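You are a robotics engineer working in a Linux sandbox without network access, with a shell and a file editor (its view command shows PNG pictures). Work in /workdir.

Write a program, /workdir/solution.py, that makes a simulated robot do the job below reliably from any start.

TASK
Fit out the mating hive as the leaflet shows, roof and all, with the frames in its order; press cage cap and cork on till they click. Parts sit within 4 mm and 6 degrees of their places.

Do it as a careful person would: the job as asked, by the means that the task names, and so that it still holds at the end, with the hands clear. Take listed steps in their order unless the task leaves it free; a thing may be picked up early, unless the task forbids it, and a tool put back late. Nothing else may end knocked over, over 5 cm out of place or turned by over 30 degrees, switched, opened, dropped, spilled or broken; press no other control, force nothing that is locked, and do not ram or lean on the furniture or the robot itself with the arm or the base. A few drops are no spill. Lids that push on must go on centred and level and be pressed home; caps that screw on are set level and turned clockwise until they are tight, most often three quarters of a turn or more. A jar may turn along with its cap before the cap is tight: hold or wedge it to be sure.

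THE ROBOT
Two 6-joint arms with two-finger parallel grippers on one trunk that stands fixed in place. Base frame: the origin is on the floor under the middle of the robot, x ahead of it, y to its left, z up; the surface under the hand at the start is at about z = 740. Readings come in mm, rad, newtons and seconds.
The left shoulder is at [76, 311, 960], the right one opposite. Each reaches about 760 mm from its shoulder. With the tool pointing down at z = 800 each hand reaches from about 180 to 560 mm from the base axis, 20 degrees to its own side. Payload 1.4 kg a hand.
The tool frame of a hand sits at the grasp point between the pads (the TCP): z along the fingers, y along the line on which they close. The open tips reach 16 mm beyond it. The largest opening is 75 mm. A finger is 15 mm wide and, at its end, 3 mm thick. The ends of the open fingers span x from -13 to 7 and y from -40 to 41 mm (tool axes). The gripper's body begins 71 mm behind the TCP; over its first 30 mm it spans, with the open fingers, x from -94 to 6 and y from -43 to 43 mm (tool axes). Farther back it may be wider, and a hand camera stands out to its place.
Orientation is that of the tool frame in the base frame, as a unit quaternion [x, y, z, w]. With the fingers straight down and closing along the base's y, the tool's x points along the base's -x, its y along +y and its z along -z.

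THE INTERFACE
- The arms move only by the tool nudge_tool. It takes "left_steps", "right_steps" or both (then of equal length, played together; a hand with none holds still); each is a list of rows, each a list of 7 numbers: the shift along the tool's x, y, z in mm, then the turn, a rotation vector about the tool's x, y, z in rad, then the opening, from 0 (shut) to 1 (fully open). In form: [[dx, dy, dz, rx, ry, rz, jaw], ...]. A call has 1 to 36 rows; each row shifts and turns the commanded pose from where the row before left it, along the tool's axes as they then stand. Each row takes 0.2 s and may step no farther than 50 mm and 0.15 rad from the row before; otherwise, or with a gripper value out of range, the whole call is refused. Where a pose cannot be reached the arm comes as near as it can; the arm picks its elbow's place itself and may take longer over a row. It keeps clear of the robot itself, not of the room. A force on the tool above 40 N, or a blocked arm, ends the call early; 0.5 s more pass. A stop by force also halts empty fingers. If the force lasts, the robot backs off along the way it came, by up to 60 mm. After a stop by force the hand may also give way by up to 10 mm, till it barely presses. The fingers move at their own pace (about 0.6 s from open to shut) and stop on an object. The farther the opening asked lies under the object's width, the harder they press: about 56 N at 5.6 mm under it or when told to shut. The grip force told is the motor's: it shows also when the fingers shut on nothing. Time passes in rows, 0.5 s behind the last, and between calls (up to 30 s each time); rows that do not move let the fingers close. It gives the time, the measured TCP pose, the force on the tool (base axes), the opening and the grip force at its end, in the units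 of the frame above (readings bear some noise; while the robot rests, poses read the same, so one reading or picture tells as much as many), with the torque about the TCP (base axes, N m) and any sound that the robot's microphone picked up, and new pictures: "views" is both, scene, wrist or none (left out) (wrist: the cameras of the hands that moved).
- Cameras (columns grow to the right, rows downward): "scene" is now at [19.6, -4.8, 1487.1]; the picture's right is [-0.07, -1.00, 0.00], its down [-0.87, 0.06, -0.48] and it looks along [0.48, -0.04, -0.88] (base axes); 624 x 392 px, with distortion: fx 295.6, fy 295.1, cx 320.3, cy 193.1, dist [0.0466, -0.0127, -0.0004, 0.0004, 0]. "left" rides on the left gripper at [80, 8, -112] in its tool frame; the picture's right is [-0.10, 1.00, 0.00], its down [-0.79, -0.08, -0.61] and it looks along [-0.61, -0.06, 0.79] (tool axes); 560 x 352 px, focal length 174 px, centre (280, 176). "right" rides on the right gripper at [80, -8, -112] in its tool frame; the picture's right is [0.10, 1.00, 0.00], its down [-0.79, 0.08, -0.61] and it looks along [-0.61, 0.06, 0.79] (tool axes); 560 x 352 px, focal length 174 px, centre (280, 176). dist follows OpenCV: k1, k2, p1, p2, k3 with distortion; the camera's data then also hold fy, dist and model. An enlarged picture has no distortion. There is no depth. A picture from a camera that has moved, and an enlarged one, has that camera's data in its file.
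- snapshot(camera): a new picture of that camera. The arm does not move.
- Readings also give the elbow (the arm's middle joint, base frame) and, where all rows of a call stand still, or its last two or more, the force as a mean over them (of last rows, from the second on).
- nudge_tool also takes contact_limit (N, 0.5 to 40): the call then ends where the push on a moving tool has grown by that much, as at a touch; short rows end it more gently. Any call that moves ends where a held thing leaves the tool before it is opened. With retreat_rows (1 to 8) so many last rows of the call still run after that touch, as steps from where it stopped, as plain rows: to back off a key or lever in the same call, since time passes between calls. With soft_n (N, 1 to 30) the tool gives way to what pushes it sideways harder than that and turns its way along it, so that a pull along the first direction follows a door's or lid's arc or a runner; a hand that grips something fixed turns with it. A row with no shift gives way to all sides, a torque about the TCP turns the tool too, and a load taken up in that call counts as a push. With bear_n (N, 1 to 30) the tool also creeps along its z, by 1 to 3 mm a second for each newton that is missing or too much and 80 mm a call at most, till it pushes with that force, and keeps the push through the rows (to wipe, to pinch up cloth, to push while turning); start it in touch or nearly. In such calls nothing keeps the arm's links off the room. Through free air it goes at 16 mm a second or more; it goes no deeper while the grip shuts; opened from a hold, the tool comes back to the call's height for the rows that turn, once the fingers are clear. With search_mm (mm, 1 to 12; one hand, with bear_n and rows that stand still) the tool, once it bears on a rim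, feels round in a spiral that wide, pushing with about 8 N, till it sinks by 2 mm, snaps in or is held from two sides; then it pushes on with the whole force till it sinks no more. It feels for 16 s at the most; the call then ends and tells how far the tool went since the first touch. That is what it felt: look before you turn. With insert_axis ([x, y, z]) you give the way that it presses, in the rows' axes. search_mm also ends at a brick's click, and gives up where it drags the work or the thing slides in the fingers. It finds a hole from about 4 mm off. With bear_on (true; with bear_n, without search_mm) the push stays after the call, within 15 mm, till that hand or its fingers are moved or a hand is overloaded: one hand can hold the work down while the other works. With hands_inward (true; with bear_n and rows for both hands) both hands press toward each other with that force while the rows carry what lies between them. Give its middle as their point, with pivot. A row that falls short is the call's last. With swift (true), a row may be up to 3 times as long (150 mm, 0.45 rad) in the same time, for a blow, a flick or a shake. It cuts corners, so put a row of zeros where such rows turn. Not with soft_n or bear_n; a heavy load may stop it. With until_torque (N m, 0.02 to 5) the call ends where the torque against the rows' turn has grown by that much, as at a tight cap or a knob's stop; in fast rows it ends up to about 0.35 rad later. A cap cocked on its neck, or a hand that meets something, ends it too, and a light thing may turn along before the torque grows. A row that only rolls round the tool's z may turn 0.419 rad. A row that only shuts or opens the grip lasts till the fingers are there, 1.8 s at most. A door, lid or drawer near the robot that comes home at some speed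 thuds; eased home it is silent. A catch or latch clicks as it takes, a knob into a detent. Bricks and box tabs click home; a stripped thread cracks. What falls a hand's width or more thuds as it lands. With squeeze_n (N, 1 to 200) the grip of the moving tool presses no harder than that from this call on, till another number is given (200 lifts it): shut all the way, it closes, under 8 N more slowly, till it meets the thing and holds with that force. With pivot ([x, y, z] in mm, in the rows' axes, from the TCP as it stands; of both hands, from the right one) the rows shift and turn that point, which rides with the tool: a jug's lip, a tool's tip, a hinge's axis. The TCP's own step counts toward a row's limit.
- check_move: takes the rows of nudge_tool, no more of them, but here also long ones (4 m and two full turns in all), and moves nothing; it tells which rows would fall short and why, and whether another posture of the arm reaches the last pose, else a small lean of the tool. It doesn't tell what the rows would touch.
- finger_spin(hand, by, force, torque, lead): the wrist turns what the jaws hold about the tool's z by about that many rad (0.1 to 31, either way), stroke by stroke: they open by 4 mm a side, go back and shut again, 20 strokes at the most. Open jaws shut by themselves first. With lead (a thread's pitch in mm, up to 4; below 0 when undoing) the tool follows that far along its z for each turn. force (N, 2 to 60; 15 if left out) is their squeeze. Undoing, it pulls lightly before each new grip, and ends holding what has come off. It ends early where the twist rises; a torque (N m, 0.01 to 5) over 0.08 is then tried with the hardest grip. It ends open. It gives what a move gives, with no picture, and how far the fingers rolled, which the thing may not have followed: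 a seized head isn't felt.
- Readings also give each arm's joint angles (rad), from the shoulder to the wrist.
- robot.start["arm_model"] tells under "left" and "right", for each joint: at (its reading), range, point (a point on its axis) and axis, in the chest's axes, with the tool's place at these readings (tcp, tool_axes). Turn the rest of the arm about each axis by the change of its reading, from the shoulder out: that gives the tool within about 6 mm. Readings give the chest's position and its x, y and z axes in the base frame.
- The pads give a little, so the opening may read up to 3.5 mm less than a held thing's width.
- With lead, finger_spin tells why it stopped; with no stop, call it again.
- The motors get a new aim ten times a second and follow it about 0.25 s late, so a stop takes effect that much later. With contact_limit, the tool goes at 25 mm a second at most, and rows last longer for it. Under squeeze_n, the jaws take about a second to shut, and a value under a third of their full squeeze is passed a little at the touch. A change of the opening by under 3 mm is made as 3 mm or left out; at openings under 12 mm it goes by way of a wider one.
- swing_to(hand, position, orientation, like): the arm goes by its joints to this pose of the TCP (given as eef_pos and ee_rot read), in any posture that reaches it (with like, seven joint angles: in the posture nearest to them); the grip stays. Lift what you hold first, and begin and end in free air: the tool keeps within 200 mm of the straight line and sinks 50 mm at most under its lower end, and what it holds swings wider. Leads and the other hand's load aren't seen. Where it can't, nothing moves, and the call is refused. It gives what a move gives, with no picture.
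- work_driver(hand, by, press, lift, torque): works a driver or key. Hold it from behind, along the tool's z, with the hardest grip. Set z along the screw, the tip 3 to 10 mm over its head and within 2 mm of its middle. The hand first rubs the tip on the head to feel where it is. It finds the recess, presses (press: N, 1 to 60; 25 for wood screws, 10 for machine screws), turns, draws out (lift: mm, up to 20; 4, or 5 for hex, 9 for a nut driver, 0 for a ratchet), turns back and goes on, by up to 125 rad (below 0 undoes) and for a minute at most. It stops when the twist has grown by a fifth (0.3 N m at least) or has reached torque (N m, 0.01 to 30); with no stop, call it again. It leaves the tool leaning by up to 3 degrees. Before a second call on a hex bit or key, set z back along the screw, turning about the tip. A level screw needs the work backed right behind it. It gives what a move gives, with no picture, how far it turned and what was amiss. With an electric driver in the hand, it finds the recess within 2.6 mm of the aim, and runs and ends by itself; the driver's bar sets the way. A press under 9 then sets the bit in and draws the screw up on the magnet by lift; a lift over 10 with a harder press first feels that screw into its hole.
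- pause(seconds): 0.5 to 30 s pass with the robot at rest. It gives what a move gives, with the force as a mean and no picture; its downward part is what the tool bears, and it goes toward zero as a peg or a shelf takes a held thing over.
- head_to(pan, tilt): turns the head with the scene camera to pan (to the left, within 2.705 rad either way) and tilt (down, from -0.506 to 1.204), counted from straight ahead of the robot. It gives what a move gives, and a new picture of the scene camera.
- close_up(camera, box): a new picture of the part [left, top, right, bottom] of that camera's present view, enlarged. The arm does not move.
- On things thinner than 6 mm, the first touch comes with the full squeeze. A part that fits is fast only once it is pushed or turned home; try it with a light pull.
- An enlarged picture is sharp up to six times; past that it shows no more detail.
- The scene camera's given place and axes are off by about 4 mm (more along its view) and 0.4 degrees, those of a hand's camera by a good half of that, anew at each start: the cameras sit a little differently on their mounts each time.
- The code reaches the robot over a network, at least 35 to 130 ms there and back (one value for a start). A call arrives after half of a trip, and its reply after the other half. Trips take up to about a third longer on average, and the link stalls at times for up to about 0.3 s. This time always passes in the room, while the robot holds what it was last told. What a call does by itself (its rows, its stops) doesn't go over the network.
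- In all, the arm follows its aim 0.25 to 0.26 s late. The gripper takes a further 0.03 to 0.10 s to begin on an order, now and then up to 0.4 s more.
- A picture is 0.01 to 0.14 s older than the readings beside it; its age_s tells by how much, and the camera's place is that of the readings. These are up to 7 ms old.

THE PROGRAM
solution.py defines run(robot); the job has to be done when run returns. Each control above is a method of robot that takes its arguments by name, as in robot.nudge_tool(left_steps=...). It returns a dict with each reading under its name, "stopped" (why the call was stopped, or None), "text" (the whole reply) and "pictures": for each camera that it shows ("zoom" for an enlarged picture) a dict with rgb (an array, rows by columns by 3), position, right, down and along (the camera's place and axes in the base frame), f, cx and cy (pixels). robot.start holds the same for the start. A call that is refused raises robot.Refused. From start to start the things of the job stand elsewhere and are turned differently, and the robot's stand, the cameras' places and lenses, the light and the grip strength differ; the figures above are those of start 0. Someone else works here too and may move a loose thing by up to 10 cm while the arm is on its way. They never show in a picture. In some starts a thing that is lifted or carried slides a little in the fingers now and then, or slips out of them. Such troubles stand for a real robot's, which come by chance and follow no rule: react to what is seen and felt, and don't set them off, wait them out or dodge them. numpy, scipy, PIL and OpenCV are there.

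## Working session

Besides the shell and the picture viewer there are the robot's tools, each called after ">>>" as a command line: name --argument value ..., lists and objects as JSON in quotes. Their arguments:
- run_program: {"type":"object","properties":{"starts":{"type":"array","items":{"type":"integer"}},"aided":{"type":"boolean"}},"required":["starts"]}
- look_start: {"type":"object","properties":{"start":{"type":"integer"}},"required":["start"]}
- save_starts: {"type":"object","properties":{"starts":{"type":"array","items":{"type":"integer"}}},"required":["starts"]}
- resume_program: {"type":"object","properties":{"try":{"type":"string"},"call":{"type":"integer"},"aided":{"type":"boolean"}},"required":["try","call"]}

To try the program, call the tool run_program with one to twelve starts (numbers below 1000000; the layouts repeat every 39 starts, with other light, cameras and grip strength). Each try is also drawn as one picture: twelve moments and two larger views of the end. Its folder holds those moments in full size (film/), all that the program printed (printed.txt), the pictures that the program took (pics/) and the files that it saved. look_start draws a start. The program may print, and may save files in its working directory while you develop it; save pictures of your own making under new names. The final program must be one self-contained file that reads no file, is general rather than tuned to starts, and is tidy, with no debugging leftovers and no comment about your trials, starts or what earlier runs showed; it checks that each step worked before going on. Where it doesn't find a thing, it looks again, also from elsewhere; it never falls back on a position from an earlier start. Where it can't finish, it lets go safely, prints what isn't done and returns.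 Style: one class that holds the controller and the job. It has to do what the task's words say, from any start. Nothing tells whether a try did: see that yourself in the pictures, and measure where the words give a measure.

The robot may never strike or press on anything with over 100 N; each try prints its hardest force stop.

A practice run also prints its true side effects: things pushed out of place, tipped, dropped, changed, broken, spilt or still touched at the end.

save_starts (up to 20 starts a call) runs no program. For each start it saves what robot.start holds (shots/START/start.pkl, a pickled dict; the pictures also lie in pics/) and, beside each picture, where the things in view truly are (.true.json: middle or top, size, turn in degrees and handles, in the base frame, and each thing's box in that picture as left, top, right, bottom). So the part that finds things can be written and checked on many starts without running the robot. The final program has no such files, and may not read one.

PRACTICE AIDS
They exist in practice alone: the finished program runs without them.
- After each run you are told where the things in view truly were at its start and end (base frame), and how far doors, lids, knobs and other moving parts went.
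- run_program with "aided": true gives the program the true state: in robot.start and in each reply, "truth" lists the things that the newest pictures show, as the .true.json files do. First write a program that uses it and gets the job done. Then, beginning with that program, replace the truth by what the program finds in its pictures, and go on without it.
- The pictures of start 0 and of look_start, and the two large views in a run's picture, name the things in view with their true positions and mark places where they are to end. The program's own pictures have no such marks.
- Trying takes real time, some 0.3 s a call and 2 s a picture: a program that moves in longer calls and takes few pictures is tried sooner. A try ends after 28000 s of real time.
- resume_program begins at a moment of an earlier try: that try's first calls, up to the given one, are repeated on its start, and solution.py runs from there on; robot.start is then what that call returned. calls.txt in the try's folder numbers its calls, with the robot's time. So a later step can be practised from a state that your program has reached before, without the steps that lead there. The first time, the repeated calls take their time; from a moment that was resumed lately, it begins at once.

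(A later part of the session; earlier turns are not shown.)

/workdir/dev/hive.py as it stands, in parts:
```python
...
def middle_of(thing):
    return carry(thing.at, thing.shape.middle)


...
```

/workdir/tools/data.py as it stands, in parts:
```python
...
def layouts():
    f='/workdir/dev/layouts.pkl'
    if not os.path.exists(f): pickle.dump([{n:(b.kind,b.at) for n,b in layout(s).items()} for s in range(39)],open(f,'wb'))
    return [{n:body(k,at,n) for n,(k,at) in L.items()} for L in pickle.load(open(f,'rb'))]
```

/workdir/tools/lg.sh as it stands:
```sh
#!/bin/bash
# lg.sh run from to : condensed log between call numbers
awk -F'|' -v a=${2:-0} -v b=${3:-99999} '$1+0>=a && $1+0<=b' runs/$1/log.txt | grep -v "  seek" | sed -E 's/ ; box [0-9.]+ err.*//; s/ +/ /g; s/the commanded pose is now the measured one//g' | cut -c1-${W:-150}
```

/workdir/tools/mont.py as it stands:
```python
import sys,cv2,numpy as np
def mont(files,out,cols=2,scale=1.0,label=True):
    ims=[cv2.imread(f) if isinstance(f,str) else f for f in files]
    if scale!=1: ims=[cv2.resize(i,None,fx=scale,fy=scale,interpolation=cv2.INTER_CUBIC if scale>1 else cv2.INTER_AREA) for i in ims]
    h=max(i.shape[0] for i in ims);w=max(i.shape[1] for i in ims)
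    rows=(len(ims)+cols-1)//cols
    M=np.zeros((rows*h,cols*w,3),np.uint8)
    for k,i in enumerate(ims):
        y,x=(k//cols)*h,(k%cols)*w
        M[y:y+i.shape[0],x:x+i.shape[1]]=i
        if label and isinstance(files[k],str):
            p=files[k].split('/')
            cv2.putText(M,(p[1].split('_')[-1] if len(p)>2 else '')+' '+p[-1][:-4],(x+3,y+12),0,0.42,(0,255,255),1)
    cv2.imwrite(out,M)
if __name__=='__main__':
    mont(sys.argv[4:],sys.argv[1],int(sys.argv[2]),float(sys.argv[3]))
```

View /tmp/m.png

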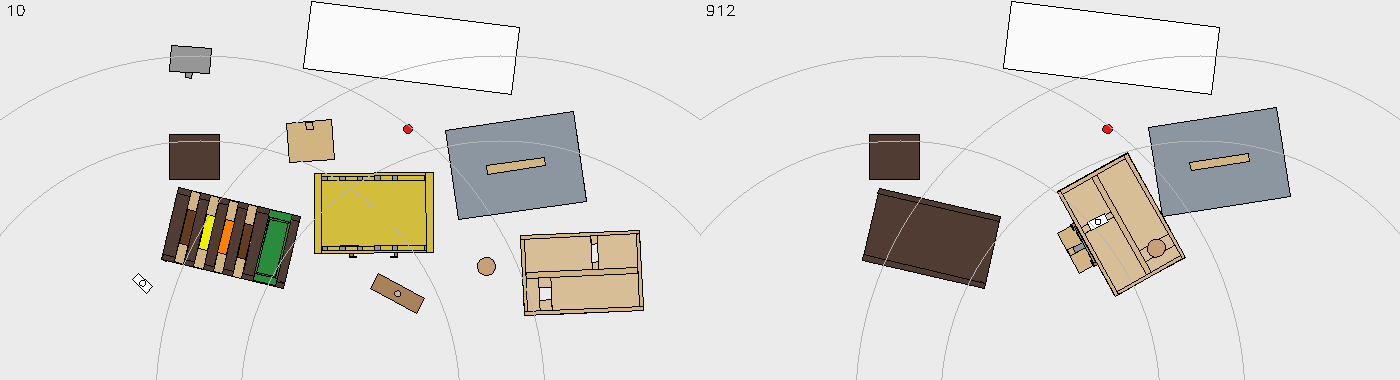

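```bash
cd /workdir; grep -n "seek" runs/029_start9/log.txt | cut -c1-400 | head -20; W=170 tools/lg.sh 029_start9 39 130 | head -70
```

```text
2:9|8   seek box 0.50 err[-2.1 1 0.5]
3:9|8   seek roof 0.67 err[-0.6 2.5 0]
4:9|8   seek crown boa 0.54 err[-1.5 2.3 0]
5:9|8   seek leaflet 0.43 
6:9|8   seek foundatio 0.61 err[-1.7 0.8 0]
7:9|8   seek honey fra 0.60 err[-1.8 1 0]
8:9|8   seek brood fra 0.63 err[-2.5 0.5 0]
9:9|8   seek second br 0.57 err[-1.9 1.1 0]
10:9|8   seek ?rack 0.28 err[-1.2 1.8 0]
11:9|8   seek parts blo 0.59 err[-21.7 0.7 0]
12:9|8   seek cap 0.62 err[-6.2 0.1 0] ; cage 0.61 err[-5.2 1.1 0.5] ; float 0.60 err[-7.2 0.3 0] ; landing b 0.56 err[-5.8 1.3 0] ; ?cork 0.51 err[-5.8 -0.8 0] ; ?guard 0.26 err[188.7 -507.4 -13.7] tilt 29/60
15:13|24   seek ?rack 0.20 err[-5.7 2.4 0]
16:13|24   seek cork 0.52 err[-5.8 -0.7 0] ; ?guard 0.27 err[-342.8 -1100.9 -13.7] tilt 29/60
19:18|41   seek rack 0.30 err[-5.6 2.7 0]
20:18|41   seek feeder 0.71 err[-5.8 1.3 0]
21:18|41   seek ?guard 0.27 err[354.7 -513.2 -13.7] tilt 29/60
23:21|50   seek ?guard 0.23 err[322.1 -474.8 -13.7] tilt 29/60
25:24|64   seek ?guard 0.27 err[185.5 -432.5 -13.7] tilt 29/60
27:27|76   seek ?guard 0.36 err[299.4 -505.5 -13.7] tilt 29/60
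29:30|108   seek ?guard 0.26 err[437 -490.3 8] tilt 29/180
39|170 TROUBLE nothing is seen of the guard
44|180 SURVEY
53|189 look r [-0.4 -1.3 1.1] 0.75 
56|200 look r [0.2 -1 -0.1] 0.60 
59|232 look r [1.4 -1 0.4] 0.69 
62|244 look r [-1.7 3.1 1.9] 0.63 
65|255 look r [-0.3 1.4 0.7] 0.70 
68|288 look r [-0.7 -0.2 -1.2] 0.61 
71|303 look r [1.9 -2.6 0.2] 0.62 
74|317 look r [-1 4.5 2.9] 0.65 
75|317 SURVEY
83|353 STOP cage [470 580 740]
83|353 PINCH cage left cost 3.7 open [44 44] tool [0 2 67] z [3 -3 -9] at [583 183 776]
85|370 look l [-2.8 -0.4 -4.2] 0.72 cage 0.67 err[-5.2 0.5 0.5]
87|372 look l [-0.5 0.6 0.1] 0.66 cage 0.66 err[-4.5 -0.5 0.5]
90|375 settle 2.9>0.8/3
95|382 settle 3.9>1.4/3
96|383 opening 17.3
99|390 look l [0.3 1.8 -0.8] grip[-1 1 -2 0 1 0] 0.57 cage 0.60 err[-2.3 2.7 2.5] tilt 2/2
105|396 feed 3.7 [2.4 1.4 3.7 0.2 -0.3 0.1] [-3 -2 4]
109|400 look l [-3.1 1.8 -1] 0.57 cage 0.63 err[-2.8 2.8 -0.5]
109|400 STOP landing board [550 400 740]
109|400 PINCH landing board left cost 1.8 open [40 40] tool [0 -30 29] z [0 0 -10] at [471 231 753]
111|414 look l [-0.7 -2.3 -1] 0.41 landi 0.11 err[15.1 46.8 0]
112|414 refind landing board 0.54 [-23 -47 0 0 0 1] err[-7.6 -0.4 0]
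112|414 opening 40.3
112|414 TROUBLE the landing board isn't where it was
117|424 SURVEY
124|424 STOP landing board [550 400 740]
124|424 PINCH landing board left cost 2.7 open [40 40] tool [3 -30 32] z [0 -2 -10] at [449 185 753]
126|438 look l [-2.3 1.4 -1] 0.68 landi 0.81 err[-5.9 0 0]
128|440 look l [-1.3 0.1 -2.9] 0.73 landi 0.73 err[-6.7 0.4 0]
```

View /workdir/runs/029_start9/film.png

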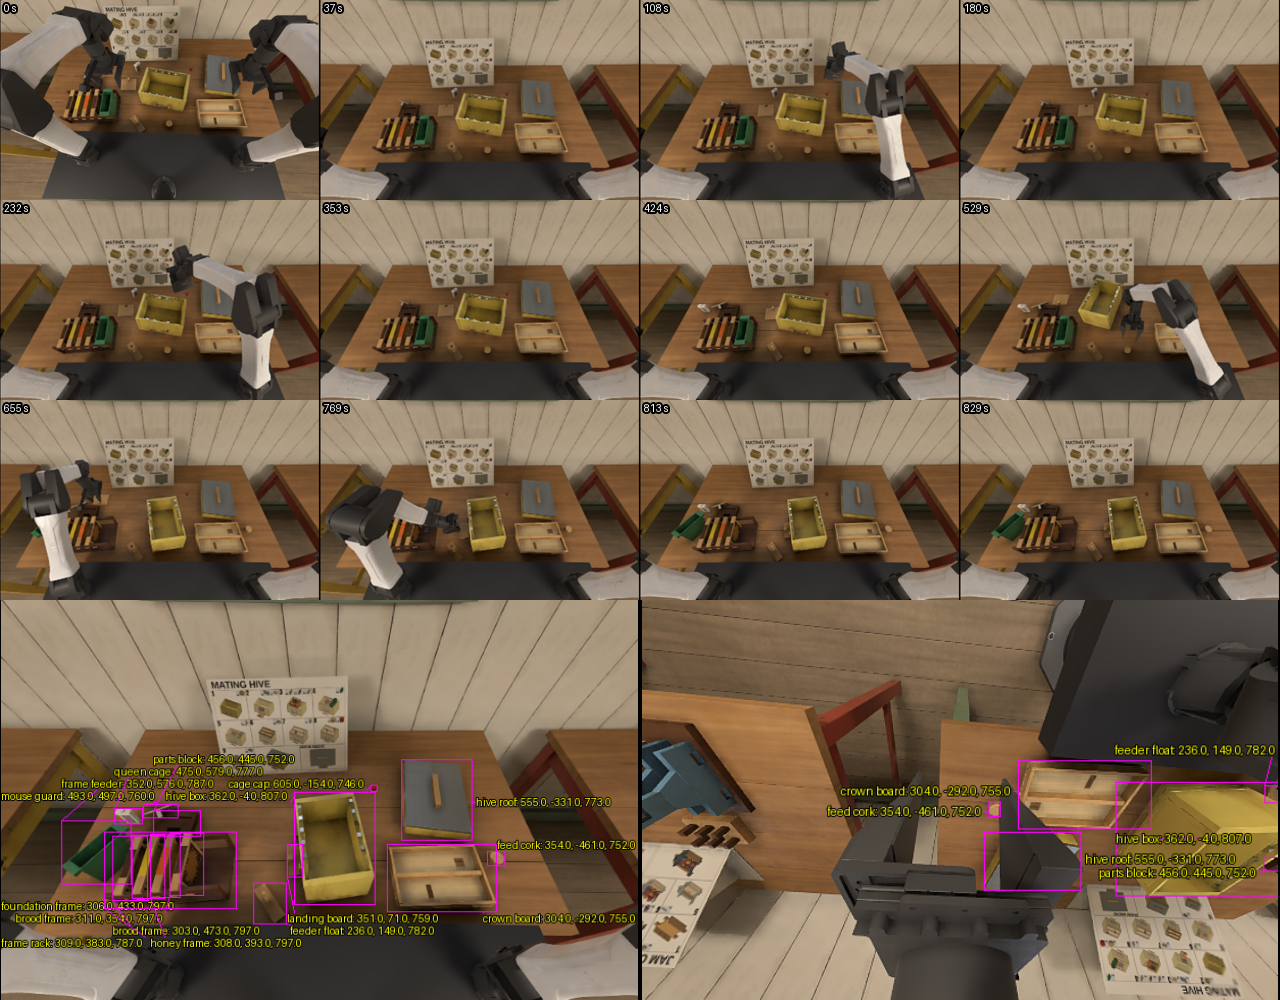

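```bash
cd /workdir; cat src/50_find.py src/73_survey.py
```

```text
# ---------------------------------------------------------------- finding things in pictures

TABLE_AREA, FAR_SIDE = ((520, 0), (350, 620)), ((900, 0), (220, 400))  # the middle and half the size of where things lie
TABLE_HALF = np.array([363, 658, 0])
HANGING = TABLE + 10  # the foot of what hangs in the rack
FAIR, SURE = 0.3, 0.52  # credits of a find


def colour_odds(tone, paint, side):
    """Log odds that a tone is that of a paint on a level or an upright face, and not background."""
    def density(middle, spread):
        return np.exp(-0.5 * (((tone - middle) / spread) ** 2).sum(-1)) / np.prod(spread, axis=-1)

    background = 0.7 * density(PAINT_TONES[0], PAINT_SPREADS[0]) + 40
    own = density(PAINT_TONES[paint] + np.multiply.outer(side, SIDE_SHADE), PAINT_SPREADS[paint])
    return np.log(own / background + 0.15).clip(max=2)


def faces(view, bodies, thing, count):
    """Points spread over what shows of a body's faces: where, their paint, and whether they are upright."""
    corners = project(view, carry(thing.at, thing.shape.hull))[0].clip(-2000, 3000)
    steps = np.arange(8 * count)[:, None] * [0.7549, 0.5698] % 1
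    rays = rays_of(view, corners.min(0) + steps * np.ptp(corners, axis=0))
    far, who, _, _ = cast(view.at[:3, 3], rays, [thing])
    rays = rays[(who == 0) & ~in_the_dark(view.at[:3, 3] + far[:, None] * rays, bodies)][:count]
    far, who, paint, normal = cast(view.at[:3, 3], rays, [thing] + [other for other in bodies if other is not thing])
    points = view.at[:3, 3] + far[:, None] * rays
    seen = (who == 0) & in_sight(view, points)
    return Record(points=points[seen], paint=paint[seen], side=normal[seen, 2] < 0.5, share=seen.sum() / max(len(rays), 1))


def balanced(values, groups):
    """A mean that falls steeply where any one group's values are low."""
    counts = np.bincount(np.array(groups, int))
    means = (np.bincount(np.array(groups, int), values) + 0.1) / (counts + 1)
    return np.prod(means ** (counts / max(len(groups), 1))) * len(groups) / (len(groups) + 3)


def proof(views, bodies, thing):
    """How well the views bear a body out: by edges and by colour (each about 0 to 1), and how much of it shows."""
    edges, runs, colours, paints, share = [], [], [], [], 0
    others = [other for other in bodies if other is not thing]
    for number, view in enumerate(views):
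        marks, face = outline(view, bodies, [thing], 120), faces(view, bodies, thing, 150)
        if len(marks.points) and len(face.points):
            beside = [cast(view.at[:3, 3], rays_of(view, marks.pixels + side * marks.across), others)[1] for side in (-3, 3)]
            own = beside[0] == beside[1]
            places, weights = crossings(view, marks, 4)
            edges += list((weights * np.exp(-0.5 * places ** 2 / (1 + (0.6 * marks.scale[:, None]) ** 2))).max(1)[own])
            runs += list(4 * number + np.round(np.arctan2(*marks.across[own].T) * 4 / np.pi) % 4)
            seen = tones(sample(view.image, project(view, face.points)[0])) - view.table
            off = (seen - PAINT_TONES[face.paint] - np.outer(face.side, SIDE_SHADE)) / PAINT_SPREADS[face.paint]
            colours += list(1 / (1 + ((off ** 2).mean(1) / 3) ** 2))
            paints += list(face.paint)
            share = max(share, face.share)
    return Record(edges=balanced(edges, runs), colour=balanced(colours, paints), share=share)


def uncovered(view, known, above):
    """A mask of the pixels that show neither the robot nor known bodies; of the rack and its frames, only above a height."""
    covered = np.ones(view.size[::-1], np.uint8)
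    covered[1:-1, 1:-1] = 0
    for thing in known:
        lowest = above if thing.kind in ("rack", *FRAMES) else 0
        for corners in (carry(thing.at, part.corners) for part in thing.shape.pieces):
            pixels, depth = project(view, corners.clip([-np.inf, -np.inf, lowest]))
            if depth.min() > 5 and corners[:, 2].max() > lowest:
                cv2.fillConvexPoly(covered, cv2.convexHull(pixels.round().astype(np.int32)), 1)
    for pixel, depth, radius in zip(*project(view, view.blind[:, :3]), view.blind[:, 3]):
        if depth > radius:
            cv2.circle(covered, tuple(int(v) for v in pixel), int(radius * view.f / depth), 1, -1)
    return 1 - cv2.dilate(covered, np.ones((5, 5), np.uint8))


def resized(view, factor):
    image = cv2.resize(view.image, None, fx=factor, fy=factor, interpolation=cv2.INTER_AREA)
    return Record(**{**vars(view), "image": image, "f": view.f * factor, "centre": (view.centre + 0.5) * factor - 0.5,
                     "size": np.array(image.shape[1::-1])})


def evened(view, known):
    """A view with the shadows on the table evened out, and a map of how much of it looks like table."""
    small = resized(view, min(1, (view.at[2, 3] - TABLE) / view.f / 3))
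    tone, free = tones(small.image) - view.table, uncovered(small, known, TABLE)
    weight = np.exp(-0.5 * ((tone[..., 1:] / [0.05, 0.08]) ** 2).sum(-1)) * free * (np.abs(tone[..., 0] + 0.6) < 1)
    light, weight, free = (cv2.resize(cv2.GaussianBlur(np.float32(plane), (0, 0), 12), tuple(view.size))
                           for plane in (weight * tone[..., 0], weight, free))
    shade = (light / (weight + 0.02)).clip(max=0)[..., None]
    return Record(**{**vars(view), "image": np.float32((view.image + 8) * np.exp(-shade) - 8),
                     "table_share": (weight + 0.02) / (free + 0.02)})


def unexpected(view, known):
    """A mask of the pixels that don't look like the known body that should show there."""
    pixels = np.indices(view.size[::-1]).reshape(2, -1)[::-1].T
    _, who, paint, normal = cast(view.at[:3, 3], rays_of(view, pixels), known)
    off = (tones(view.image).reshape(-1, 3) - view.table - tone_of(paint, normal)) / PAINT_SPREADS[paint]
    odd = np.uint8((who >= 0) & ((off ** 2).mean(1) > 2.5)).reshape(view.size[::-1])
    return cv2.dilate(cv2.erode(odd, np.ones((3, 3), np.uint8)), np.ones((11, 11), np.uint8)) * uncovered(view, [], 0)


def heights_at(places, known):
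    """The level of the table, or of the known body on it, at some places."""
    eye = np.r_[places.mean(0), 2e4]
    return (eye[2] - cast(eye, unit(np.c_[places, np.full(len(places), TABLE + 50)] - eye), known)[0]).clip(TABLE)


def heap_of(thing, known):
    """The room that a lost thing may take up, lying on the table or on known bodies."""
    ground = heights_at(middle_of(thing)[:2] + list(product(range(-60, 61, 20), repeat=2)), known).max()
    return body("heap", pose((*middle_of(thing)[:2], ground + min(2 * np.linalg.norm(thing.shape.half), 90))))


def landing_heights(kind, known, near, reach):
    """A function that tells how far above the table a thing would come to lie, in an attitude and at some spots."""
    ends, size = SHAPES[kind].edges[:, :2], int(max(reach) + np.linalg.norm(SHAPES[kind].half)) // 3 + 4
    cells = np.indices((2 * size, 2 * size)).reshape(2, -1).T
    relief = cv2.erode(np.float32(heights_at(near + 3 * (cells - size), known)).reshape(2 * size, -1), np.ones((3, 3), np.uint8))
    dice = np.random.default_rng(0)
    ends, shares = ends[dice.integers(len(ends), size=50)], dice.uniform(size=(50, 1))
    own = np.r_[dice.permutation(SHAPES[kind].hull)[:16], shares * ends[:, 0] + (1 - shares) * ends[:, 1]]

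    def landing(turned, spots):
        points = carry(turned, own)
        row, column = (np.int32((points[:, k, None] + spots[:, k] - near[k]) / 3 + size + 0.5) for k in (0, 1))
        return (relief[row, column] - points[:, 2:]).max(0).clip(0)
    return landing


def clues(view, known, top, spots, fallen):
    """A coarse copy of a view, with its tones and its edges by direction; blank where a thing can't show."""
    small = resized(view, min(1, 0.7 * np.median(np.linalg.norm(spots - view.at[:3, 3], axis=1)) / view.f))
    small.free = uncovered(small, known, top) | (unexpected(small, known) if fallen else 0)
    small.tone = np.float32(tones(small.image) - view.table)
    gx, gy = (cv2.Sobel(small.tone * np.float32([1, 2, 2]), -1, *order) / 4 for order in ((1, 0), (0, 1)))
    xx, yy, xy = (gx * gx).sum(-1), (gy * gy).sum(-1), (gx * gy).sum(-1)
    strength, angle = np.sqrt(xx + yy), np.arctan2(2 * xy, xx - yy)
    strength = strength ** 2 / (strength ** 2 + 0.015) * small.free
    small.edges = [strength * np.exp(3 * np.cos(angle - k * np.float32(np.pi / 4)) - 3) for k in range(8)]
    return small


def candidates(view, known, kind, rests, near, reach, fallen):
    """The poses, resting in one of the given ways within reach of a place, in the order in which they suit a view.

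    A fallen thing may lie on known bodies.
    """
    form = SHAPES[kind]
    radius, middle = np.linalg.norm(form.half), carry(rests[0], form.middle)
    step = np.clip(radius / 11, 3, 9)
    spots = np.array(list(product(*[np.arange(c - r, c + r + 1, step) for c, r in zip(near, reach)], [0])))
    pixels, depth = project(view, spots + middle)
    border = radius * view.f / depth.clip(40)[:, None] / 2
    open_table = (sample(view.table_share, pixels) > 0.15) & (gaps(np.c_[spots + middle, 0 * depth], known, 1.0) > 0)
    spots = spots[(depth > 40) & ((pixels > -border) & (pixels < view.size + border)).all(1) & (open_table | fallen | (radius > 70))]
    if not len(spots):
        return
    small = clues(view, known, carry(rests[0], form.hull)[:, 2].max() - 8, spots + middle, fallen)
    landing = fallen and landing_heights(kind, known, near, reach)
    disc = cv2.getStructuringElement(cv2.MORPH_ELLIPSE, (int(0.6 * step) * 2 + 1,) * 2)
    maps = [cv2.blur(cv2.dilate(edge, disc), (3, 3)) for edge in small.edges]
    clutter = 0.12 + 0.8 * np.mean(maps, axis=0)
    maps = [2 * (edge - clutter) * small.free for edge in maps]
    paints = sorted({part.paint for part in form.pieces})
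    maps += [0.5 * colour_odds(small.tone, paint, side) * small.free for paint in paints for side in (0, 1)]
    maps, (height, width) = np.array(maps, np.float32).ravel(), small.free.shape
    lens = np.array([[small.f, 0, small.centre[0] + 0.5], [0, small.f, small.centre[1] + 0.5], [0, 0, 1]])
    lens, eye, found = lens @ view.at[:3, :3].T, view.at[:3, 3], []
    sight = eye - spots - middle
    cells = np.round(unit(sight)[:, :2] / 0.35) @ [1, 100]
    for rest in rests:
        sweep = full_turn(kind, rest)
        yaws = np.linspace(0, sweep, int(np.ceil(sweep * radius / step / 1.5)), endpoint=False)
        patterns = {}
        for cell in np.unique(cells):
            here = spots[cells == cell]
            toward = unit(sight[cells == cell].mean(0))
            for yaw in yaws:
                key = round(wrap(np.arctan2(toward[1], toward[0]) - yaw) / 0.4), round(np.arcsin(toward[2]) / 0.25)
                if key not in patterns:
                    patterns[key] = pattern(kind, rest, key[0] * 0.4, key[1] * 0.25)
                marks, face = patterns[key]
                turned = spin(Z, yaw)
                if fallen:
                    here[:, 2] = landing(turned @ rest, here)
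                base = np.float32((here - eye) @ lens.T)
                ends = project(small, carry(turned, np.array([marks[0], marks[0] + marks[1]])) + here.mean(0))[0]
                layer = np.r_[np.round(np.arctan2(*(ends[1] - ends[0]).T[::-1]) * 8 / np.pi + 4) % 8,
                              8 + 2 * np.searchsorted(paints, face.paint) + face.side].astype(np.int32)
                own = np.float32(carry(turned, np.r_[marks[0], face.points]) @ lens.T)
                nearness = 1 / np.maximum(own[:, 2:] + base[:, 2], 1)
                column, row = (((own[:, k, None] + base[:, k]) * nearness).clip(0, size - 1).astype(np.int32)
                               for k, size in enumerate((width, height)))
                score = maps.take(row * width + column + (layer * height * width)[:, None]).mean(0)
                for _ in range(3):
                    peak = here[score.argmax()].copy()
                    found.append((score.max(), peak, turned @ rest))
                    score[np.abs(here[:, 0] - peak[0]) + np.abs(here[:, 1] - peak[1]) < 4 * step] = 0
    best = []
    for score, spot, turned in sorted(found, key=lambda entry: -entry[0])[:300]:
        at = pose(spot) @ turned
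        if score > 0.02 and all(mismatch(kind, at, other) > 2.5 * step for other in best) and fits_in(kind, at, known, 2 * step):
            best.append(at)
            yield at


def fits_in(kind, at, known, overlap):
    """Whether a thing in a pose reaches no farther than so much into the known things."""
    form = SHAPES[kind]
    core = (form.middles + (form.halves - overlap).clip(0) * np.array(list(product((-1, 0, 1), repeat=3)))[:, None]).reshape(-1, 3)
    return (gaps(np.c_[carry(at, core), np.zeros(len(core))], known, 1.0) < -overlap / 3).mean() < 0.08


def pattern(kind, rest, azimuth, elevation):
    """Some edge points (with their directions) and face points of a resting thing, as seen from a direction."""
    thing = body(kind, rest)
    toward = np.array([np.cos(azimuth) * np.cos(elevation), np.sin(azimuth) * np.cos(elevation), np.sin(elevation)])
    view = Record(at=frame_of(carry(rest, thing.shape.middle) + 700 * toward, np.cross(toward, [0.01, 0, 1]), -toward),
                  f=1400, centre=np.full(2, 1000.0), size=np.full(2, 2000), blind=np.zeros((0, 4)))
    marks = outline(view, [thing], [thing], 60)
    some = np.linspace(0, len(marks.points) - 1, 40).astype(int)
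    return (marks.points[some], marks.tangents[some]), faces(view, [thing], thing, 24)


def mismatch(kind, first, second):
    """How far the corners of a thing lie apart in two poses, allowing for its symmetry."""
    hull = SHAPES[kind].hull
    return np.linalg.norm(carry(first @ likenesses(kind), hull) - carry(second, hull), axis=-1).max(-1).min()


def on_table(thing, shift, turn):
    """The play of a thing that may slide and turn on its support."""
    return [thing], freedoms(pose(carry(thing.at, thing.shape.middle)), [shift, shift, 0, 0, 0, turn])


def in_the_air(thing, shift, turn):
    """The play of a thing that may also be tilted or raised."""
    return [thing], freedoms(pose(middle_of(thing)), [shift] * 3 + [turn] * 3)


def tried(views, known, kind, at, play, turn, likelihood=1.0):
    """A thing fitted to views from a first pose, with its proof; None if there is no room for it there."""
    thing = body(kind, at)
    fit(views, known + [thing], [thing], [play(thing, 4, turn)], stages=(0, 1))
    thing.proof = proof(views, known + [thing], thing)
    thing.proof.edges *= likelihood
    return thing if fits_in(kind, thing.at, known, 6) and corners_of(thing)[:, 2].min() > TABLE - 4 else None


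def search(views, known, kind, rests, near, reach, fallen=False):
    """The best supported pose of a thing near a place, with its proof; None if nothing there resembles it."""
    views, found = [evened(view, known) for view in views], []
    for view in views:
        for rank, at in zip(range(16), candidates(view, known, kind, rests, near, reach, fallen)):
            if rank > 4 and any(found) and credit(best_of(found).proof) > SURE:
                break
            found.append(tried(views, known, kind, at, on_table, 5 / np.linalg.norm(SHAPES[kind].half)))
            found.append(fallen and tried(views, known, kind, at, in_the_air, 10 * DEG, 0.85))
    return best_of(found)


def best_of(finds):
    return max(filter(None, finds), key=lambda thing: credit(thing.proof), default=None)


def credit(shown):
    return shown.edges * shown.colour ** 0.5 * min(1, 0.5 + shown.share)


def find(views, known, kind):
    """Looks all over the table for a thing as it usually stands; frames and feeder may hang in the rack."""
    frames = [thing.at[:2, 3] for thing in known if thing.kind in FRAMES and not thing.base]
    row = (np.mean(frames, axis=0), (125, 125)) if frames else TABLE_AREA
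    if kind in FRAMES:
        top = search(views, known, kind + " top", [pose(HANGING * Z)], *row)
        return top and Record(**vars(body(kind, top.at)), proof=top.proof)
    for rack in (thing for thing in known if thing.kind == "rack" and kind == "feeder"):
        found = search(views, known, kind, [pose(HANGING * Z)], rack.at[:2, 3], (130, 130))
        if found and credit(found.proof) > FAIR and (np.abs(carry(inverse(rack.at), found.at[:3, 3])[:2]) < [115, 25]).all():
            return found
    return search(views, known, kind, rests_of(kind)[:1], *{"rack": row, "leaflet": FAR_SIDE}.get(kind, TABLE_AREA))


def find_table(view):
    """The lines (outward normal and offset) that bound the table's top, whose outline parts the colours best."""
    sides = np.array([X, Y, -X, -Y])
    outward = np.repeat(sides, 30, axis=0)
    rim = (outward + np.cross(Z, outward) * np.tile(np.linspace(-0.95, 0.95, 30), 4)[:, None]) * TABLE_HALF
    places = np.array(list(product(range(450, 820, 6), range(-240, 241, 6), [TABLE], np.arange(-4, 5, 2) * DEG)))
    tops = pose(places[:, :3], np.outer(places[:, 3], Z))
    inner, outer = (tones(sample(view.image, project(view, carry(tops, rim + off * outward))[0])) for off in (-8, 8))
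    top = tops[np.linalg.norm((inner - outer) * [1, 3, 3], axis=-1).clip(max=0.5).mean(1).argmax()]
    normals = sides @ top[:3, :3].T
    return np.c_[normals[:, :2], -normals @ top[:3, 3] - np.abs(sides) @ TABLE_HALF]


def visible(view, bodies, points):
    offsets = points - view.at[:3, 3]
    return in_sight(view, points) & (cast(view.at[:3, 3], unit(offsets), bodies)[0] > np.linalg.norm(offsets, axis=1) - 1)


def sharpness(view, bodies, points):
    """How well (0 to 1) a view would show small things at some points."""
    return visible(view, bodies, points) * (1.3 * view.f / np.linalg.norm(points - view.at[:3, 3], axis=1)).clip(max=1)


def choose_viewpoint(arm, points, needs, obstacles, heaps, dice):
    """The tool pose from which a hand's camera shows the neediest points best, and its merit."""
    tips = dice.uniform((220, -600, 850), (660, 600, 1040), (4000, 3))
    azimuths = np.arctan2(*(tips - shoulder(arm.hand)).T[1::-1])
    tools = (pose(tips) @ spin(Z, azimuths) @ spin(Y, np.pi - dice.uniform(-0.3, 0.8, len(tips)))
             @ spin(Z, dice.uniform(-1.6, 1.6, len(tips))))
    tools = tools[solve(arm.hand, tools)[1] > 0.25][:600]
    hands = carry_balls(tools, hand_balls(arm.hand, arm.opening))
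    balls = np.concatenate([hands, arm_balls(arm.hand, solve(arm.hand, tools)[0])[:, 3:]], 1)
    clear = np.flatnonzero((gaps(balls, obstacles, 50.0).min(1) > 45) & (gaps(balls, heaps).min(1) > 10) & (off_robot(balls) > 25))
    views = [Record(**{**vars(arm.lens), "at": tools[k] @ arm.mount, "blind": hands[k, :2 * len(FINGER)]}) for k in clear]
    likely = np.argsort([-needs @ sharpness(view, [], points) for view in views])[:60]
    merit, best = max((needs @ sharpness(views[k], obstacles, points), k) for k in likely)
    return Record(arm=arm, tool=tools[clear[best]], merit=merit)


    # ------------------------------------------------------------ surveying

    def overview(self):
        """Views of the whole table from the head: a sharp one, stitched from enlarged parts, and a wide one."""
        for arm in self.arms.values():
            self.park(arm)
        if self.head:
            picture = self.order("snapshot", camera="scene")["pictures"]["scene"]
        else:
            picture = self.order("head_to", pan=0, tilt=0.95)["pictures"]["scene"]
        wide = view_of(picture, self.head.at if self.head else camera_pose(picture), self.blind_balls())
        pixels = project(wide, OVERVIEW)[0].clip(0, wide.size)
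        tile = np.ceil((np.ptp(pixels, axis=0) / [24, 10]).max()) * np.array([8, 5])
        first = (pixels.min(0) + pixels.max(0) - tile * [3, 2]).clip(0, 2 * (wide.size - tile * [3, 2])) // 2
        tiles = [self.order("close_up", camera="scene", box=np.r_[corner, corner + tile].astype(int).tolist())["pictures"]["zoom"]
                 for corner in first + tile * list(product(range(3), range(2)))]
        sharp = view_of(stitch(tiles), wide.at, wide.blind)
        sharp.table = wide.table = balance(sharp, TABLE_TONE)
        self.head = wide
        return sharp, wide

    def align(self, view):
        """Fits the head's pose and the things to each other; their sizes tell how the head stands to the table."""
        wanted = [thing for thing in self.things.values() if thing.kind != "leaflet" and not thing.base]
        play = [(self.riders(thing), on_table(thing, 15, 3 * DEG)[1]) for thing in wanted]
        play.append(([view], freedoms(view.at, [3, 3, 5, 0.4 * DEG, 0.4 * DEG, 0.4 * DEG])))
        fit([view], list(self.things.values()), wanted, play, (2, 2, 2))
        self.head.at = view.at

    def seek(self, names, views, least, attitudes=rests_of):
        """Searches views for missing things and keeps those that earn some credit, best first; gives the doubtful finds.

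        A lost thing may lie in any of its attitudes near where it was last.
        """
        finds = {name: find(views, self.obstacles(), KINDS[name]) for name in names if name not in self.things}
        for part in (part for part in STEPS if part.name in finds.keys() & self.lost.keys() and part.base in self.things):
            seat = self.things[part.base].at @ part.seat
            if np.linalg.norm((seat - self.lost[part.name].at)[:2, 3]) < 80:
                seated = tried(views, self.obstacles(), part.kind, seat, on_table, 2 * DEG, 1.4)
                finds[part.name] = best_of([finds[part.name], seated])
        for name in finds.keys() & self.lost.keys():
            if not finds[name] or credit(finds[name].proof) < SURE:
                finds[name] = best_of([finds[name], search(views, self.obstacles(), KINDS[name], attitudes(KINDS[name]),
                                                           self.lost[name].at[:2, 3], (170, 170), fallen=True)])
        doubtful = []
        for name, thing in sorted(((n, t) for n, t in finds.items() if t), key=lambda entry: -credit(entry[1].proof)):
            if credit(thing.proof) > least and fits_in(thing.kind, thing.at, self.obstacles(), 6):
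                thing.name, self.things[name] = name, thing
                self.lost.pop(name, None)
            else:
                thing.name = name
                doubtful.append(thing)
        return doubtful

    def peek(self, points, needs, arms):
        """Looks from the best of some hands at the neediest points; gives a wide view and an enlarged one."""
        arm = self.face(points, needs, arms)
        if not arm.calibrated:
            self.look(arm)
        wide = self.look(arm).views[0]
        gains = needs * sharpness(wide, self.obstacles(), points)
        centre = points[np.argmax((np.linalg.norm(points[:, None] - points, axis=2) < 100) @ gains)]
        return [wide, self.hand_view(arm, around(pose(centre), 110))]

    def recheck(self, view):
        """Follows the loose things that have slid, and forgets those that should show but don't."""
        for thing in self.obstacles():
            if thing.base or thing.kind == "leaflet" or proof([view], self.obstacles(), thing).share < 0.5:
                continue
            before = thing.at
            result = fit([view], self.obstacles(), [thing], [(self.riders(thing), on_table(thing, 4, 2 * DEG)[1])])
            if support(result, thing) < 0.3:
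                self.shift(thing, before)
            if thing.kind in ("box", *CLEARING) and credit(proof([view], self.obstacles(), thing)) < FAIR:
                if self.refind(thing, [view], 125) < 0.15 and thing.kind != "box":
                    self.forget(thing)

    def worth_a_look(self, unseen, doubtful, uncalibrated):
        """Points that the next look should show, and how much each is needed."""
        marks = [(thing.at[:3, 3] + 1.02 * (corner - thing.at[:3, 3]), 0.3 * uncalibrated)
                 for thing in self.obstacles() for corner in corners_of(thing)[:8]]
        marks += [(corners_of(thing).max(0) * Z + middle_of(thing) * [1, 1, 0], 60 * credit(thing.proof)) for thing in doubtful]
        spots = np.c_[TABLE_SPOTS, heights_at(TABLE_SPOTS, self.obstacles()) + 10]
        needs = (spots[:, 2] < TABLE + 15) * (0.1 if self.lost else 1.0)
        for heap in self.lost.values():
            needs += 3 * np.exp(-((TABLE_SPOTS - heap.at[:2, 3]) ** 2).sum(1) / 120 ** 2)
        return np.array([*spots, *(point for point, _ in marks)]), np.r_[needs * unseen, [need for _, need in marks]]

    def survey(self):
        """Looks over the table, from the head and then from the hands, till every part is found."""
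        sharp, wide = self.overview()
        self.recheck(sharp)
        views, unseen, first = [sharp], np.ones(len(TABLE_SPOTS)), self.ground is None
        for turn in range(9):
            doubtful = self.seek(list(self.lost), views, SURE + 0.1 * (not turn) - 0.03 * turn, leanings if turn % 3 == 2 else rests_of)
            for name in LARGE:
                if name not in self.lost and (name != "feeder" or "rack" in self.things) and (first or name in PARTS):
                    doubtful += self.seek([name], views + [wide] * (name == "leaflet"), FAIR - 0.02 * turn)
            if first and not turn:
                self.align(sharp)
            doubtful += self.seek([name for name in SMALL if name not in self.lost], views, SURE - 0.025 * turn)
            missing = [name for name in (KINDS if first and turn < 4 else PARTS) if name not in self.things]
            uncalibrated = [arm for arm in self.arms.values() if not arm.calibrated]
            if not missing and not uncalibrated:
                self.ground = find_table(wide) if first else self.ground
                return True
            for thing in doubtful if turn > 1 else ():
                if thing.name in SMALL and (first or thing.name not in self.lost):
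                    self.lost[thing.name] = heap_of(thing, self.obstacles())
            points, needs = self.worth_a_look(unseen, doubtful, bool(uncalibrated))
            if not turn:
                unseen *= 1 - 0.9 * sharpness(sharp, self.obstacles(), points[:len(unseen)])
                points, needs = self.worth_a_look(unseen, doubtful, bool(uncalibrated))
            views[1:] = self.peek(points, needs, uncalibrated or self.arms.values())
            unseen *= 1 - 0.9 * sharpness(views[-1], self.obstacles(), points[:len(unseen)])
        raise RuntimeError("nothing is seen of the " + ", ".join(missing))
```

```bash
cd /workdir; sed -n '30,200p' runs/029_start9/log.txt | grep seek | cut -c1-200; ls runs/029_start9/pics | head -70 | tr '\n' ' '; cd tools; python3 - <<'E'
from data import *
import json
for k in range(39):
    t=layouts()[k]['guard']; b=layouts()[k]['parts block']
    if middle_of(t)[2]>748 or abs(t.at[2,1])<.95: print(k,middle_of(t).round(),t.at[2,:3].round(2),'block',middle_of(b).round())
E
```

```text
33|123   seek ?guard 0.22 err[331 -477.4 -13.7] tilt 29/60
36|138   seek ?guard 0.23 err[499.5 -335.9 24] tilt 29/99
51|180   seek ?guard 0.19 err[354.3 -918.2 -13.7] tilt 29/60
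54|189   seek ?guard 0.30 err[360.7 -503.5 -7] tilt 29/90
57|200   seek ?guard 0.31 err[545.6 -472.7 28.6] tilt 29/61
60|232   seek ?guard 0.34 err[304.4 -504.3 -13.7] tilt 29/60
63|244   seek ?guard 0.30 err[311.4 -504.9 -13.7] tilt 29/60
66|255   seek ?guard 0.30 err[341.9 -545.2 13.8] tilt 29/123
69|288   seek ?guard 0.23 err[269 -514.3 -13.7] tilt 29/60
72|303   seek ?guard 0.28 err[377.7 -517.9 8] tilt 29/180
75|317   seek guard 0.31 err[341.8 -640.1 20.5] tilt 29/116
000_left.json 000_left.png 000_right.json 000_right.png 000_scene.json 000_scene.png 004_scene.json 004_scene.png 005_zoom.json 005_zoom.png 006_zoom.json 006_zoom.png 007_zoom.json 007_zoom.png 008_zoom.json 008_zoom.png 009_zoom.json 009_zoom.png 010_zoom.json 010_zoom.png 013_left.json 013_left.png 014_left.json 014_left.png 015_zoom.json 015_zoom.png 019_right.json 019_right.png 020_right.json 020_right.png 021_zoom.json 021_zoom.png 024_right.json 024_right.png 025_zoom.json 025_zoom.png 028_right.json 028_right.png 029_zoom.json 029_zoom.png 032_right.json 032_right.png 033_zoom.json 033_zoom.png 036_right.json 036_right.png 037_zoom.json 037_zoom.png 040_right.json 040_right.png 041_zoom.json 041_zoom.png 044_right.json 044_right.png 045_zoom.json 045_zoom.png 048_right.json 048_right.png 049_zoom.json 049_zoom.png 056_scene.json 056_scene.png 057_zoom.json 057_zoom.png 058_zoom.json 058_zoom.png 059_zoom.json 059_zoom.png 060_zoom.json 060_zoom.png 0 [760. 351. 746.] [0.   0.87 0.5 ] block [600. 360. 752.]
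1 [734.  44. 746.] [0.   0.87 0.5 ] block [700. 310. 752.]
2 [607.  22. 746.] [0.   0.87 0.5 ] block [600. 310. 752.]
3 [459. 441. 746.] [0.   0.87 0.5 ] block [500. 360. 752.]
4 [770. 388. 746.] [0.   0.87 0.5 ] block [650. 310. 752.]
5 [541. 258. 746.] [0.   0.87 0.5 ] block [600. 310. 752.]
6 [739.   1. 746.] [0.   0.87 0.5 ] block [650. 260. 752.]
7 [785. 297. 746.] [0.   0.87 0.5 ] block [600. 260. 752.]
8 [689. 296. 746.] [0.   0.87 0.5 ] block [600. 210. 752.]
9 [516. 478. 760.] [0.   0.48 0.87] block [461. 443. 752.]
10 [428. 351. 746.] [0.   0.87 0.5 ] block [500. 260. 752.]
11 [567.  98. 746.] [0.   0.87 0.5 ] block [500. 360. 752.]
12 [757. 136. 746.] [0.   0.87 0.5 ] block [600. 260. 752.]
13 [533. 321. 746.] [0.   0.87 0.5 ] block [600. 210. 752.]
14 [647. 226. 746.] [0.   0.87 0.5 ] block [550. 210. 752.]
15 [750. 344. 746.] [0.   0.87 0.5 ] block [550. 360. 752.]
16 [651. 102. 746.] [0.   0.87 0.5 ] block [700. 210. 752.]
17 [470. 436. 746.] [0.   0.87 0.5 ] block [600. 310. 752.]
18 [730. 394. 746.] [0.   0.87 0.5 ] block [600. 310. 752.]
19 [495. 257. 746.] [0.   0.87 0.5 ] block [550. 410. 752.]
20 [428. 572. 746.] [0.   0.87 0.5 ] block [550. 410. 752.]
21 [667. 252. 746.] [0.   0.87 0.5 ] block [650. 360. 752.]
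22 [665. 462. 746.] [0.   0.87 0.5 ] block [600. 360. 752.]
23 [688. 463. 746.] [0.   0.87 0.5 ] block [500. 410. 752.]
24 [391. 479. 746.] [0.   0.87 0.5 ] block [550. 310. 752.]
25 [378. 441. 746.] [0.   0.87 0.5 ] block [550. 310. 752.]
26 [627. 197. 746.] [0.   0.87 0.5 ] block [550. 310. 752.]
27 [639. 472. 746.] [0.   0.87 0.5 ] block [650. 360. 752.]
28 [798. 279. 746.] [0.   0.87 0.5 ] block [650. 310. 752.]
29 [739. 319. 746.] [0.   0.87 0.5 ] block [550. 310. 752.]
30 [720. 292. 746.] [0.   0.87 0.5 ] block [600. 360. 752.]
31 [634. 291. 746.] [0.   0.87 0.5 ] block [500. 310. 752.]
32 [410. 421. 746.] [0.   0.87 0.5 ] block [500. 310. 752.]
33 [620. 257. 746.] [0.   0.87 0.5 ] block [525. 283. 752.]
34 [643. 315. 746.] [0.   0.87 0.5 ] block [551. 316. 752.]
35 [674. 452. 746.] [0.   0.87 0.5 ] block [550. 410. 752.]
36 [700. 215. 746.] [0.   0.87 0.5 ] block [600. 260. 752.]
37 [464. 136. 746.] [0.   0.87 0.5 ] block [550. 360. 752.]
38 [561. 137. 746.] [0.   0.87 0.5 ] block [600. 260. 752.]
```

```bash
cd /workdir; python3 - <<'E'
import cv2,numpy as np
ims=[cv2.imread('runs/029_start9/pics/%s.png'%n) for n in ('006_zoom','005_zoom','014_left','015_zoom')]
ims=[cv2.resize(i,(624,392)) for i in ims]
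cv2.imwrite('/tmp/m.png',np.vstack([np.hstack(ims[:2]),np.hstack(ims[2:])]))
E
cat src/30_shapes.py | sed -n '1,192p'
```

```text
# ---------------------------------------------------------------- shapes of the things
# A shape is a list of convex pieces. Its origin lies in the middle of its foot.

# Lightness and two hues of a face that looks up, counted from the table's; then how much each varies.
COLOURS = {
    "table": (0, 0, 0, 0.22, 0.035, 0.04), "yellow": (0.45, -0.18, 0.13, 0.33, 0.05, 0.09),
    "wood": (0.45, -0.09, -0.05, 0.22, 0.035, 0.045), "ply": (0.46, -0.14, -0.1, 0.22, 0.035, 0.04),
    "oak": (0.22, -0.03, 0.01, 0.25, 0.04, 0.05), "dark": (-0.45, 0.01, -0.1, 0.3, 0.07, 0.08),
    "comb": (-0.5, 0, 0.15, 0.4, 0.1, 0.12), "green": (0, -0.8, -0.25, 0.4, 0.2, 0.07),
    "white": (0.7, -0.28, -0.29, 0.33, 0.04, 0.05), "red": (-0.1, 0.63, -0.01, 0.22, 0.22, 0.11),
    "cork": (0.43, -0.08, -0.04, 0.17, 0.035, 0.045), "steel": (0.33, -0.21, -0.22, 0.42, 0.09, 0.11),
    "zinc": (0.32, -0.32, -0.33, 0.25, 0.04, 0.05), "paper": (0.7, -0.26, -0.26, 0.3, 0.04, 0.05),
    "lemon": (0.5, -0.16, 0.35, 0.16, 0.05, 0.12), "orange": (0.17, 0.42, 0.29, 0.16, 0.13, 0.13),
    "brown": (-0.38, 0.03, -0.05, 0.22, 0.05, 0.06), "black": (-1.0, -0.05, -0.1, 0.55, 0.15, 0.15)}
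SIDE_SHADE = np.array([-0.45, 0.07, 0.09])
PAINT = {name: number for number, name in enumerate(COLOURS)}


def piece(corners, colour):
    corners = np.array(corners, float)
    equations = ConvexHull(corners).equations
    planes = equations[np.unique(equations.round(4) + 0.0, axis=0, return_index=True)[1]]
    touches = np.abs(corners @ planes[:, :3].T + planes[:, 3]) < 0.01
    edges = [(corners[i], corners[j], *planes[touches[i] & touches[j], :3][:2])
             for i in range(len(corners)) for j in range(i) if (touches[i] & touches[j]).sum() > 1]
    low, high = corners.min(0), corners.max(0)
    return Record(corners=corners, planes=planes, edges=np.array(edges), paint=PAINT[colour],
                  middle=(low + high) / 2, half=(high - low) / 2, round=len(corners) > 16)


def block(xs, ys, zs, colour):
    return [piece(list(product(*[(-v, v) if np.isscalar(v) else v for v in (xs, ys)], zs)), colour)]


def pair(xs, ys, zs, colour, axis):
    """A block and its mirror image across an axis."""
    first = block(xs, ys, zs, colour)
    return first + [piece(first[0].corners * (1 - 2 * axis), colour)]


def drum(rings, colour):
    angles = np.arange(20) * 18 * DEG
    return [piece([(r * np.cos(a), r * np.sin(a), z) for z, r in rings for a in angles], colour)]


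def sheet(xs, ys, zs, hole_xs, hole_ys, colour):
    """A board with a square hole."""
    return (block((xs[0], hole_xs[0]), ys, zs, colour) + block((hole_xs[1], xs[1]), ys, zs, colour)
            + block(hole_xs, (ys[0], hole_ys[0]), zs, colour) + block(hole_xs, (hole_ys[1], ys[1]), zs, colour))


def comb_frame(label):
    return (block(9.5, 73, (84, 94), "wood") + block(9.5, 53, (0, 8), "wood") + block(7, 53, (8, 84), "comb")
            + pair(9.5, (53, 59), (0, 84), "wood", Y) + block(9, 34.5, (94, 94.1), label))


def shape(pieces):
    corners = np.concatenate([p.corners for p in pieces])
    low, high = corners.min(0), corners.max(0)
    return Record(pieces=pieces, edges=np.concatenate([p.edges for p in pieces]),
                  hull=corners[ConvexHull(corners).vertices], middle=(low + high) / 2, half=(high - low) / 2,
                  middles=np.array([p.middle for p in pieces]), halves=np.array([p.half for p in pieces]),
                  round=np.array([p.round for p in pieces]))


TEETH = [(x - 5.5, x + 5.5) for x in -97.7 + 35.1 * np.arange(5)] + [(101, 104.6)]
CAGE_SLOT, CORK_HOLE, PLY = (-27.5, -38.4), (75.0, 38.6), 6.0

SHAPES = {name: shape(pieces) for name, pieces in {
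    "box": (block(119, 80, (16, 28), "yellow") + block(46, 80, (0, 6), "oak")
            + pair((46, 119), 80, (0, 16), "yellow", X) + pair((104.6, 119), 80, (28, 135), "yellow", X)
            + pair(104.6, (74.5, 80), (121, 135), "yellow", Y) + block(104.6, (65.5, 80), (28, 121), "yellow")
            + block(104.6, (-80, -65.5), (39, 121), "yellow") + pair((30, 104.6), (-80, -65.5), (28, 39), "yellow", X)
            + pair((34, 48), (-89, -86.5), (19, 62.5), "oak", X) + pair((41.4, 48), (-86.5, -80), (19, 62.5), "oak", X)
            + [tooth for xs in TEETH for tooth in pair(xs, (65.8, 74.5), (121, 129), "steel", Y)]),
    "guard": (block(40, (-4, 0), (0, 56), "steel") + block(6, (-26, -4), (38, 56), "steel")
              + [piece([(x + 4.2 * np.cos(a), y, 8 + 4.2 * np.sin(a)) for a in np.arange(0.5, 8) * np.pi / 4
                        for y in (-4.1, 0.1)], "black") for x in range(-24, 25, 12)]),
    "landing board": block(45, 39.5, (0, 9), "wood") + block(7, (-37, -23), (9, 26), "wood"),
    "foundation frame": comb_frame("lemon"),
    "brood frame": comb_frame("brown"),
    "honey frame": comb_frame("orange"),
    "feeder": (pair((19.5, 23), 58, (0, 94), "green", X) + pair(19.5, (54.5, 58), (0, 94), "green", Y)
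               + pair(23, (58, 73), (84, 94), "green", Y) + block(19.5, 54.5, (0, 3), "green")),
    "float": block(17, 52, (0, 7.5), "oak") + drum([(7.5, 5.7), (84, 5.7)], "wood"),
    "crown board": (pair(119, (72.5, 80), (PLY, 30), "wood", Y) + pair((111.5, 119), 72.5, (PLY, 30), "wood", X)
                    + block(111.5, 5.5, (PLY, 28), "wood")
                    + sheet((-119, 119), (-80, 0), (0, PLY), CAGE_SLOT[0] + np.array([-6.5, 6.5]),
                            CAGE_SLOT[1] + np.array([-17.8, 17.8]), "ply")
                    + sheet((-119, 119), (0, 80), (0, PLY), CORK_HOLE[0] + np.array([-12.5, 12.5]),
                            CORK_HOLE[1] + np.array([-12.5, 12.5]), "ply")),
    "cage": block(6, 17, (0, 56), "white") + block(9, 20, (56, 65), "white") + drum([(65, 5.7), (73, 5.7)], "white"),
    "cap": drum([(0, 9.5), (12, 9.5)], "red"),
    "cork": drum([(0, 12), (8, 12)], "cork") + drum([(8, 17.9), (22, 17.9), (24, 16.6)], "cork"),
    "roof": (block(129, 90, (0, 42), "yellow") + block(129.5, 90.5, (42, 45), "zinc")
             + block(59, 8.5, (45, 66), "wood")),
    "rack": (block(125, 74, (0, 6), "dark") + pair(125, (63, 74), (84, 94), "dark", Y)
             + pair((115, 125), (63, 74), (6, 84), "dark", X) + pair((115, 125), (-74, -63), (6, 84), "dark", X)),
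    "parts block": block(50, 45, (0, 24), "dark"),
    "leaflet": block(210, 1, (0, 297), "paper"),
    "apron": block(60, (-200, -80), (0, 100), "table"),
    "hand": (block((-95, 15), 48, (-110, -50), "dark") + block((-40, 10), 30, (-50, 16), "dark")
             + block((0, 105), 28, (-140, -95), "dark") + block((-90, 0), 45, (-280, -110), "dark")),
    "heap": block(90, 90, (-300, 0), "dark"),
    "robot": (block((-200, 196), 416, (872, 888), "dark") + pair((-20, 140), (220, 380), (888, 1000), "dark", Y)
              + block((-80, 70), 70, (888, 1600), "dark")),
}.items()}
FRAMES = ("foundation frame", "honey frame", "brood frame")
SHAPES |= {kind + " top": shape([part for part in SHAPES[kind].pieces if part.middle[2] > 84]) for kind in FRAMES}

SYMMETRY = {"box": 1, "guard": 1, "landing board": 1, "crown board": 1, "leaflet": 1, "cap": 24, "cork": 24}


def likenesses(kind):
    """The turns about its own upright axis that leave a thing as it was."""
    count = SYMMETRY.get(kind, 2)
    return spin(Z, np.arange(count) * 2 * np.pi / count)


def nearest(kind, at, other):
    """Of the poses in which a thing looks the same, the one that is turned most like another pose."""
    alike = at @ likenesses(kind)
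    return alike[np.linalg.norm(turn_of(alike @ inverse(other)), axis=1).argmin()]


def full_turn(kind, at):
    """The least turn about the upright that leaves a thing in a pose as it was."""
    return 2 * np.pi / (len(likenesses(kind)) if abs(at[2, 2]) > 0.99 else 1)


def resting(kind, up):
    """A thing on the table with one of its own directions pointing up."""
    at = pose(turn=unit(np.cross(up, Z) + 1e-6 * X) * np.arccos(np.clip(up[2], -1, 1)))
    at[:3, 3] = -carry(at, SHAPES[kind].middle) * [1, 1, 0]
    at[2, 3] = TABLE - carry(at, SHAPES[kind].hull)[:, 2].min()
    return at


def unlike(kind, ups, angle):
    """A thing on the table in those of some attitudes that differ from each other by an angle or more."""
    kept = []
    for up in ups:
        if all((carry(likenesses(kind), up) @ other).max() < np.cos(angle) for other in kept):
            kept.append(up)
    return [resting(kind, up) for up in kept]


@cache
def rests_of(kind):
    """The ways in which a thing lies firmly on the table; it usually stands, and is set down, in the first."""
    form, lean = SHAPES[kind], {"guard": 60, "leaflet": -26.8}.get(kind, 0) * DEG
    masses = form.halves.prod(1)
    rocking = carry(spin(Z, np.arange(8) * 45 * DEG) @ spin(X, 13 * DEG), Z)

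    def height(ups):
        return ((masses @ form.middles / masses.sum() - form.hull) @ ups.T).max(0)

    ups = sorted(-ConvexHull(form.hull).equations[:, :3], key=height)
    firm = [up for up in ups if height(rocking @ resting(kind, up)[:3, :3]).min() > height(up)]
    return unlike(kind, [carry(spin(X, -lean), Z), *firm], 15 * DEG)


def leanings(kind):
    """Attitudes all round, for a thing that lies propped on others."""
    return unlike(kind, unit(np.random.default_rng(0).normal(size=(600, 3))), 22 * DEG)


def lies_firmly(thing):
    ups = carry(likenesses(thing.kind), thing.at[2, :3])
    return max((ups @ rest[2, :3]).max() for rest in rests_of(thing.kind)) > np.cos(1.5 * DEG)


def body(kind, at, name=None):
    return Record(kind=kind, name=name or kind, shape=SHAPES[kind], at=at, base=None)


def among(thing, others):
    return any(thing is other for other in others)


def is_small(thing):
    return np.linalg.norm(thing.shape.half) < 75


def middle_of(thing):
    return carry(thing.at, thing.shape.middle)


def corners_of(thing):
    return carry(thing.at, thing.shape.hull)
```

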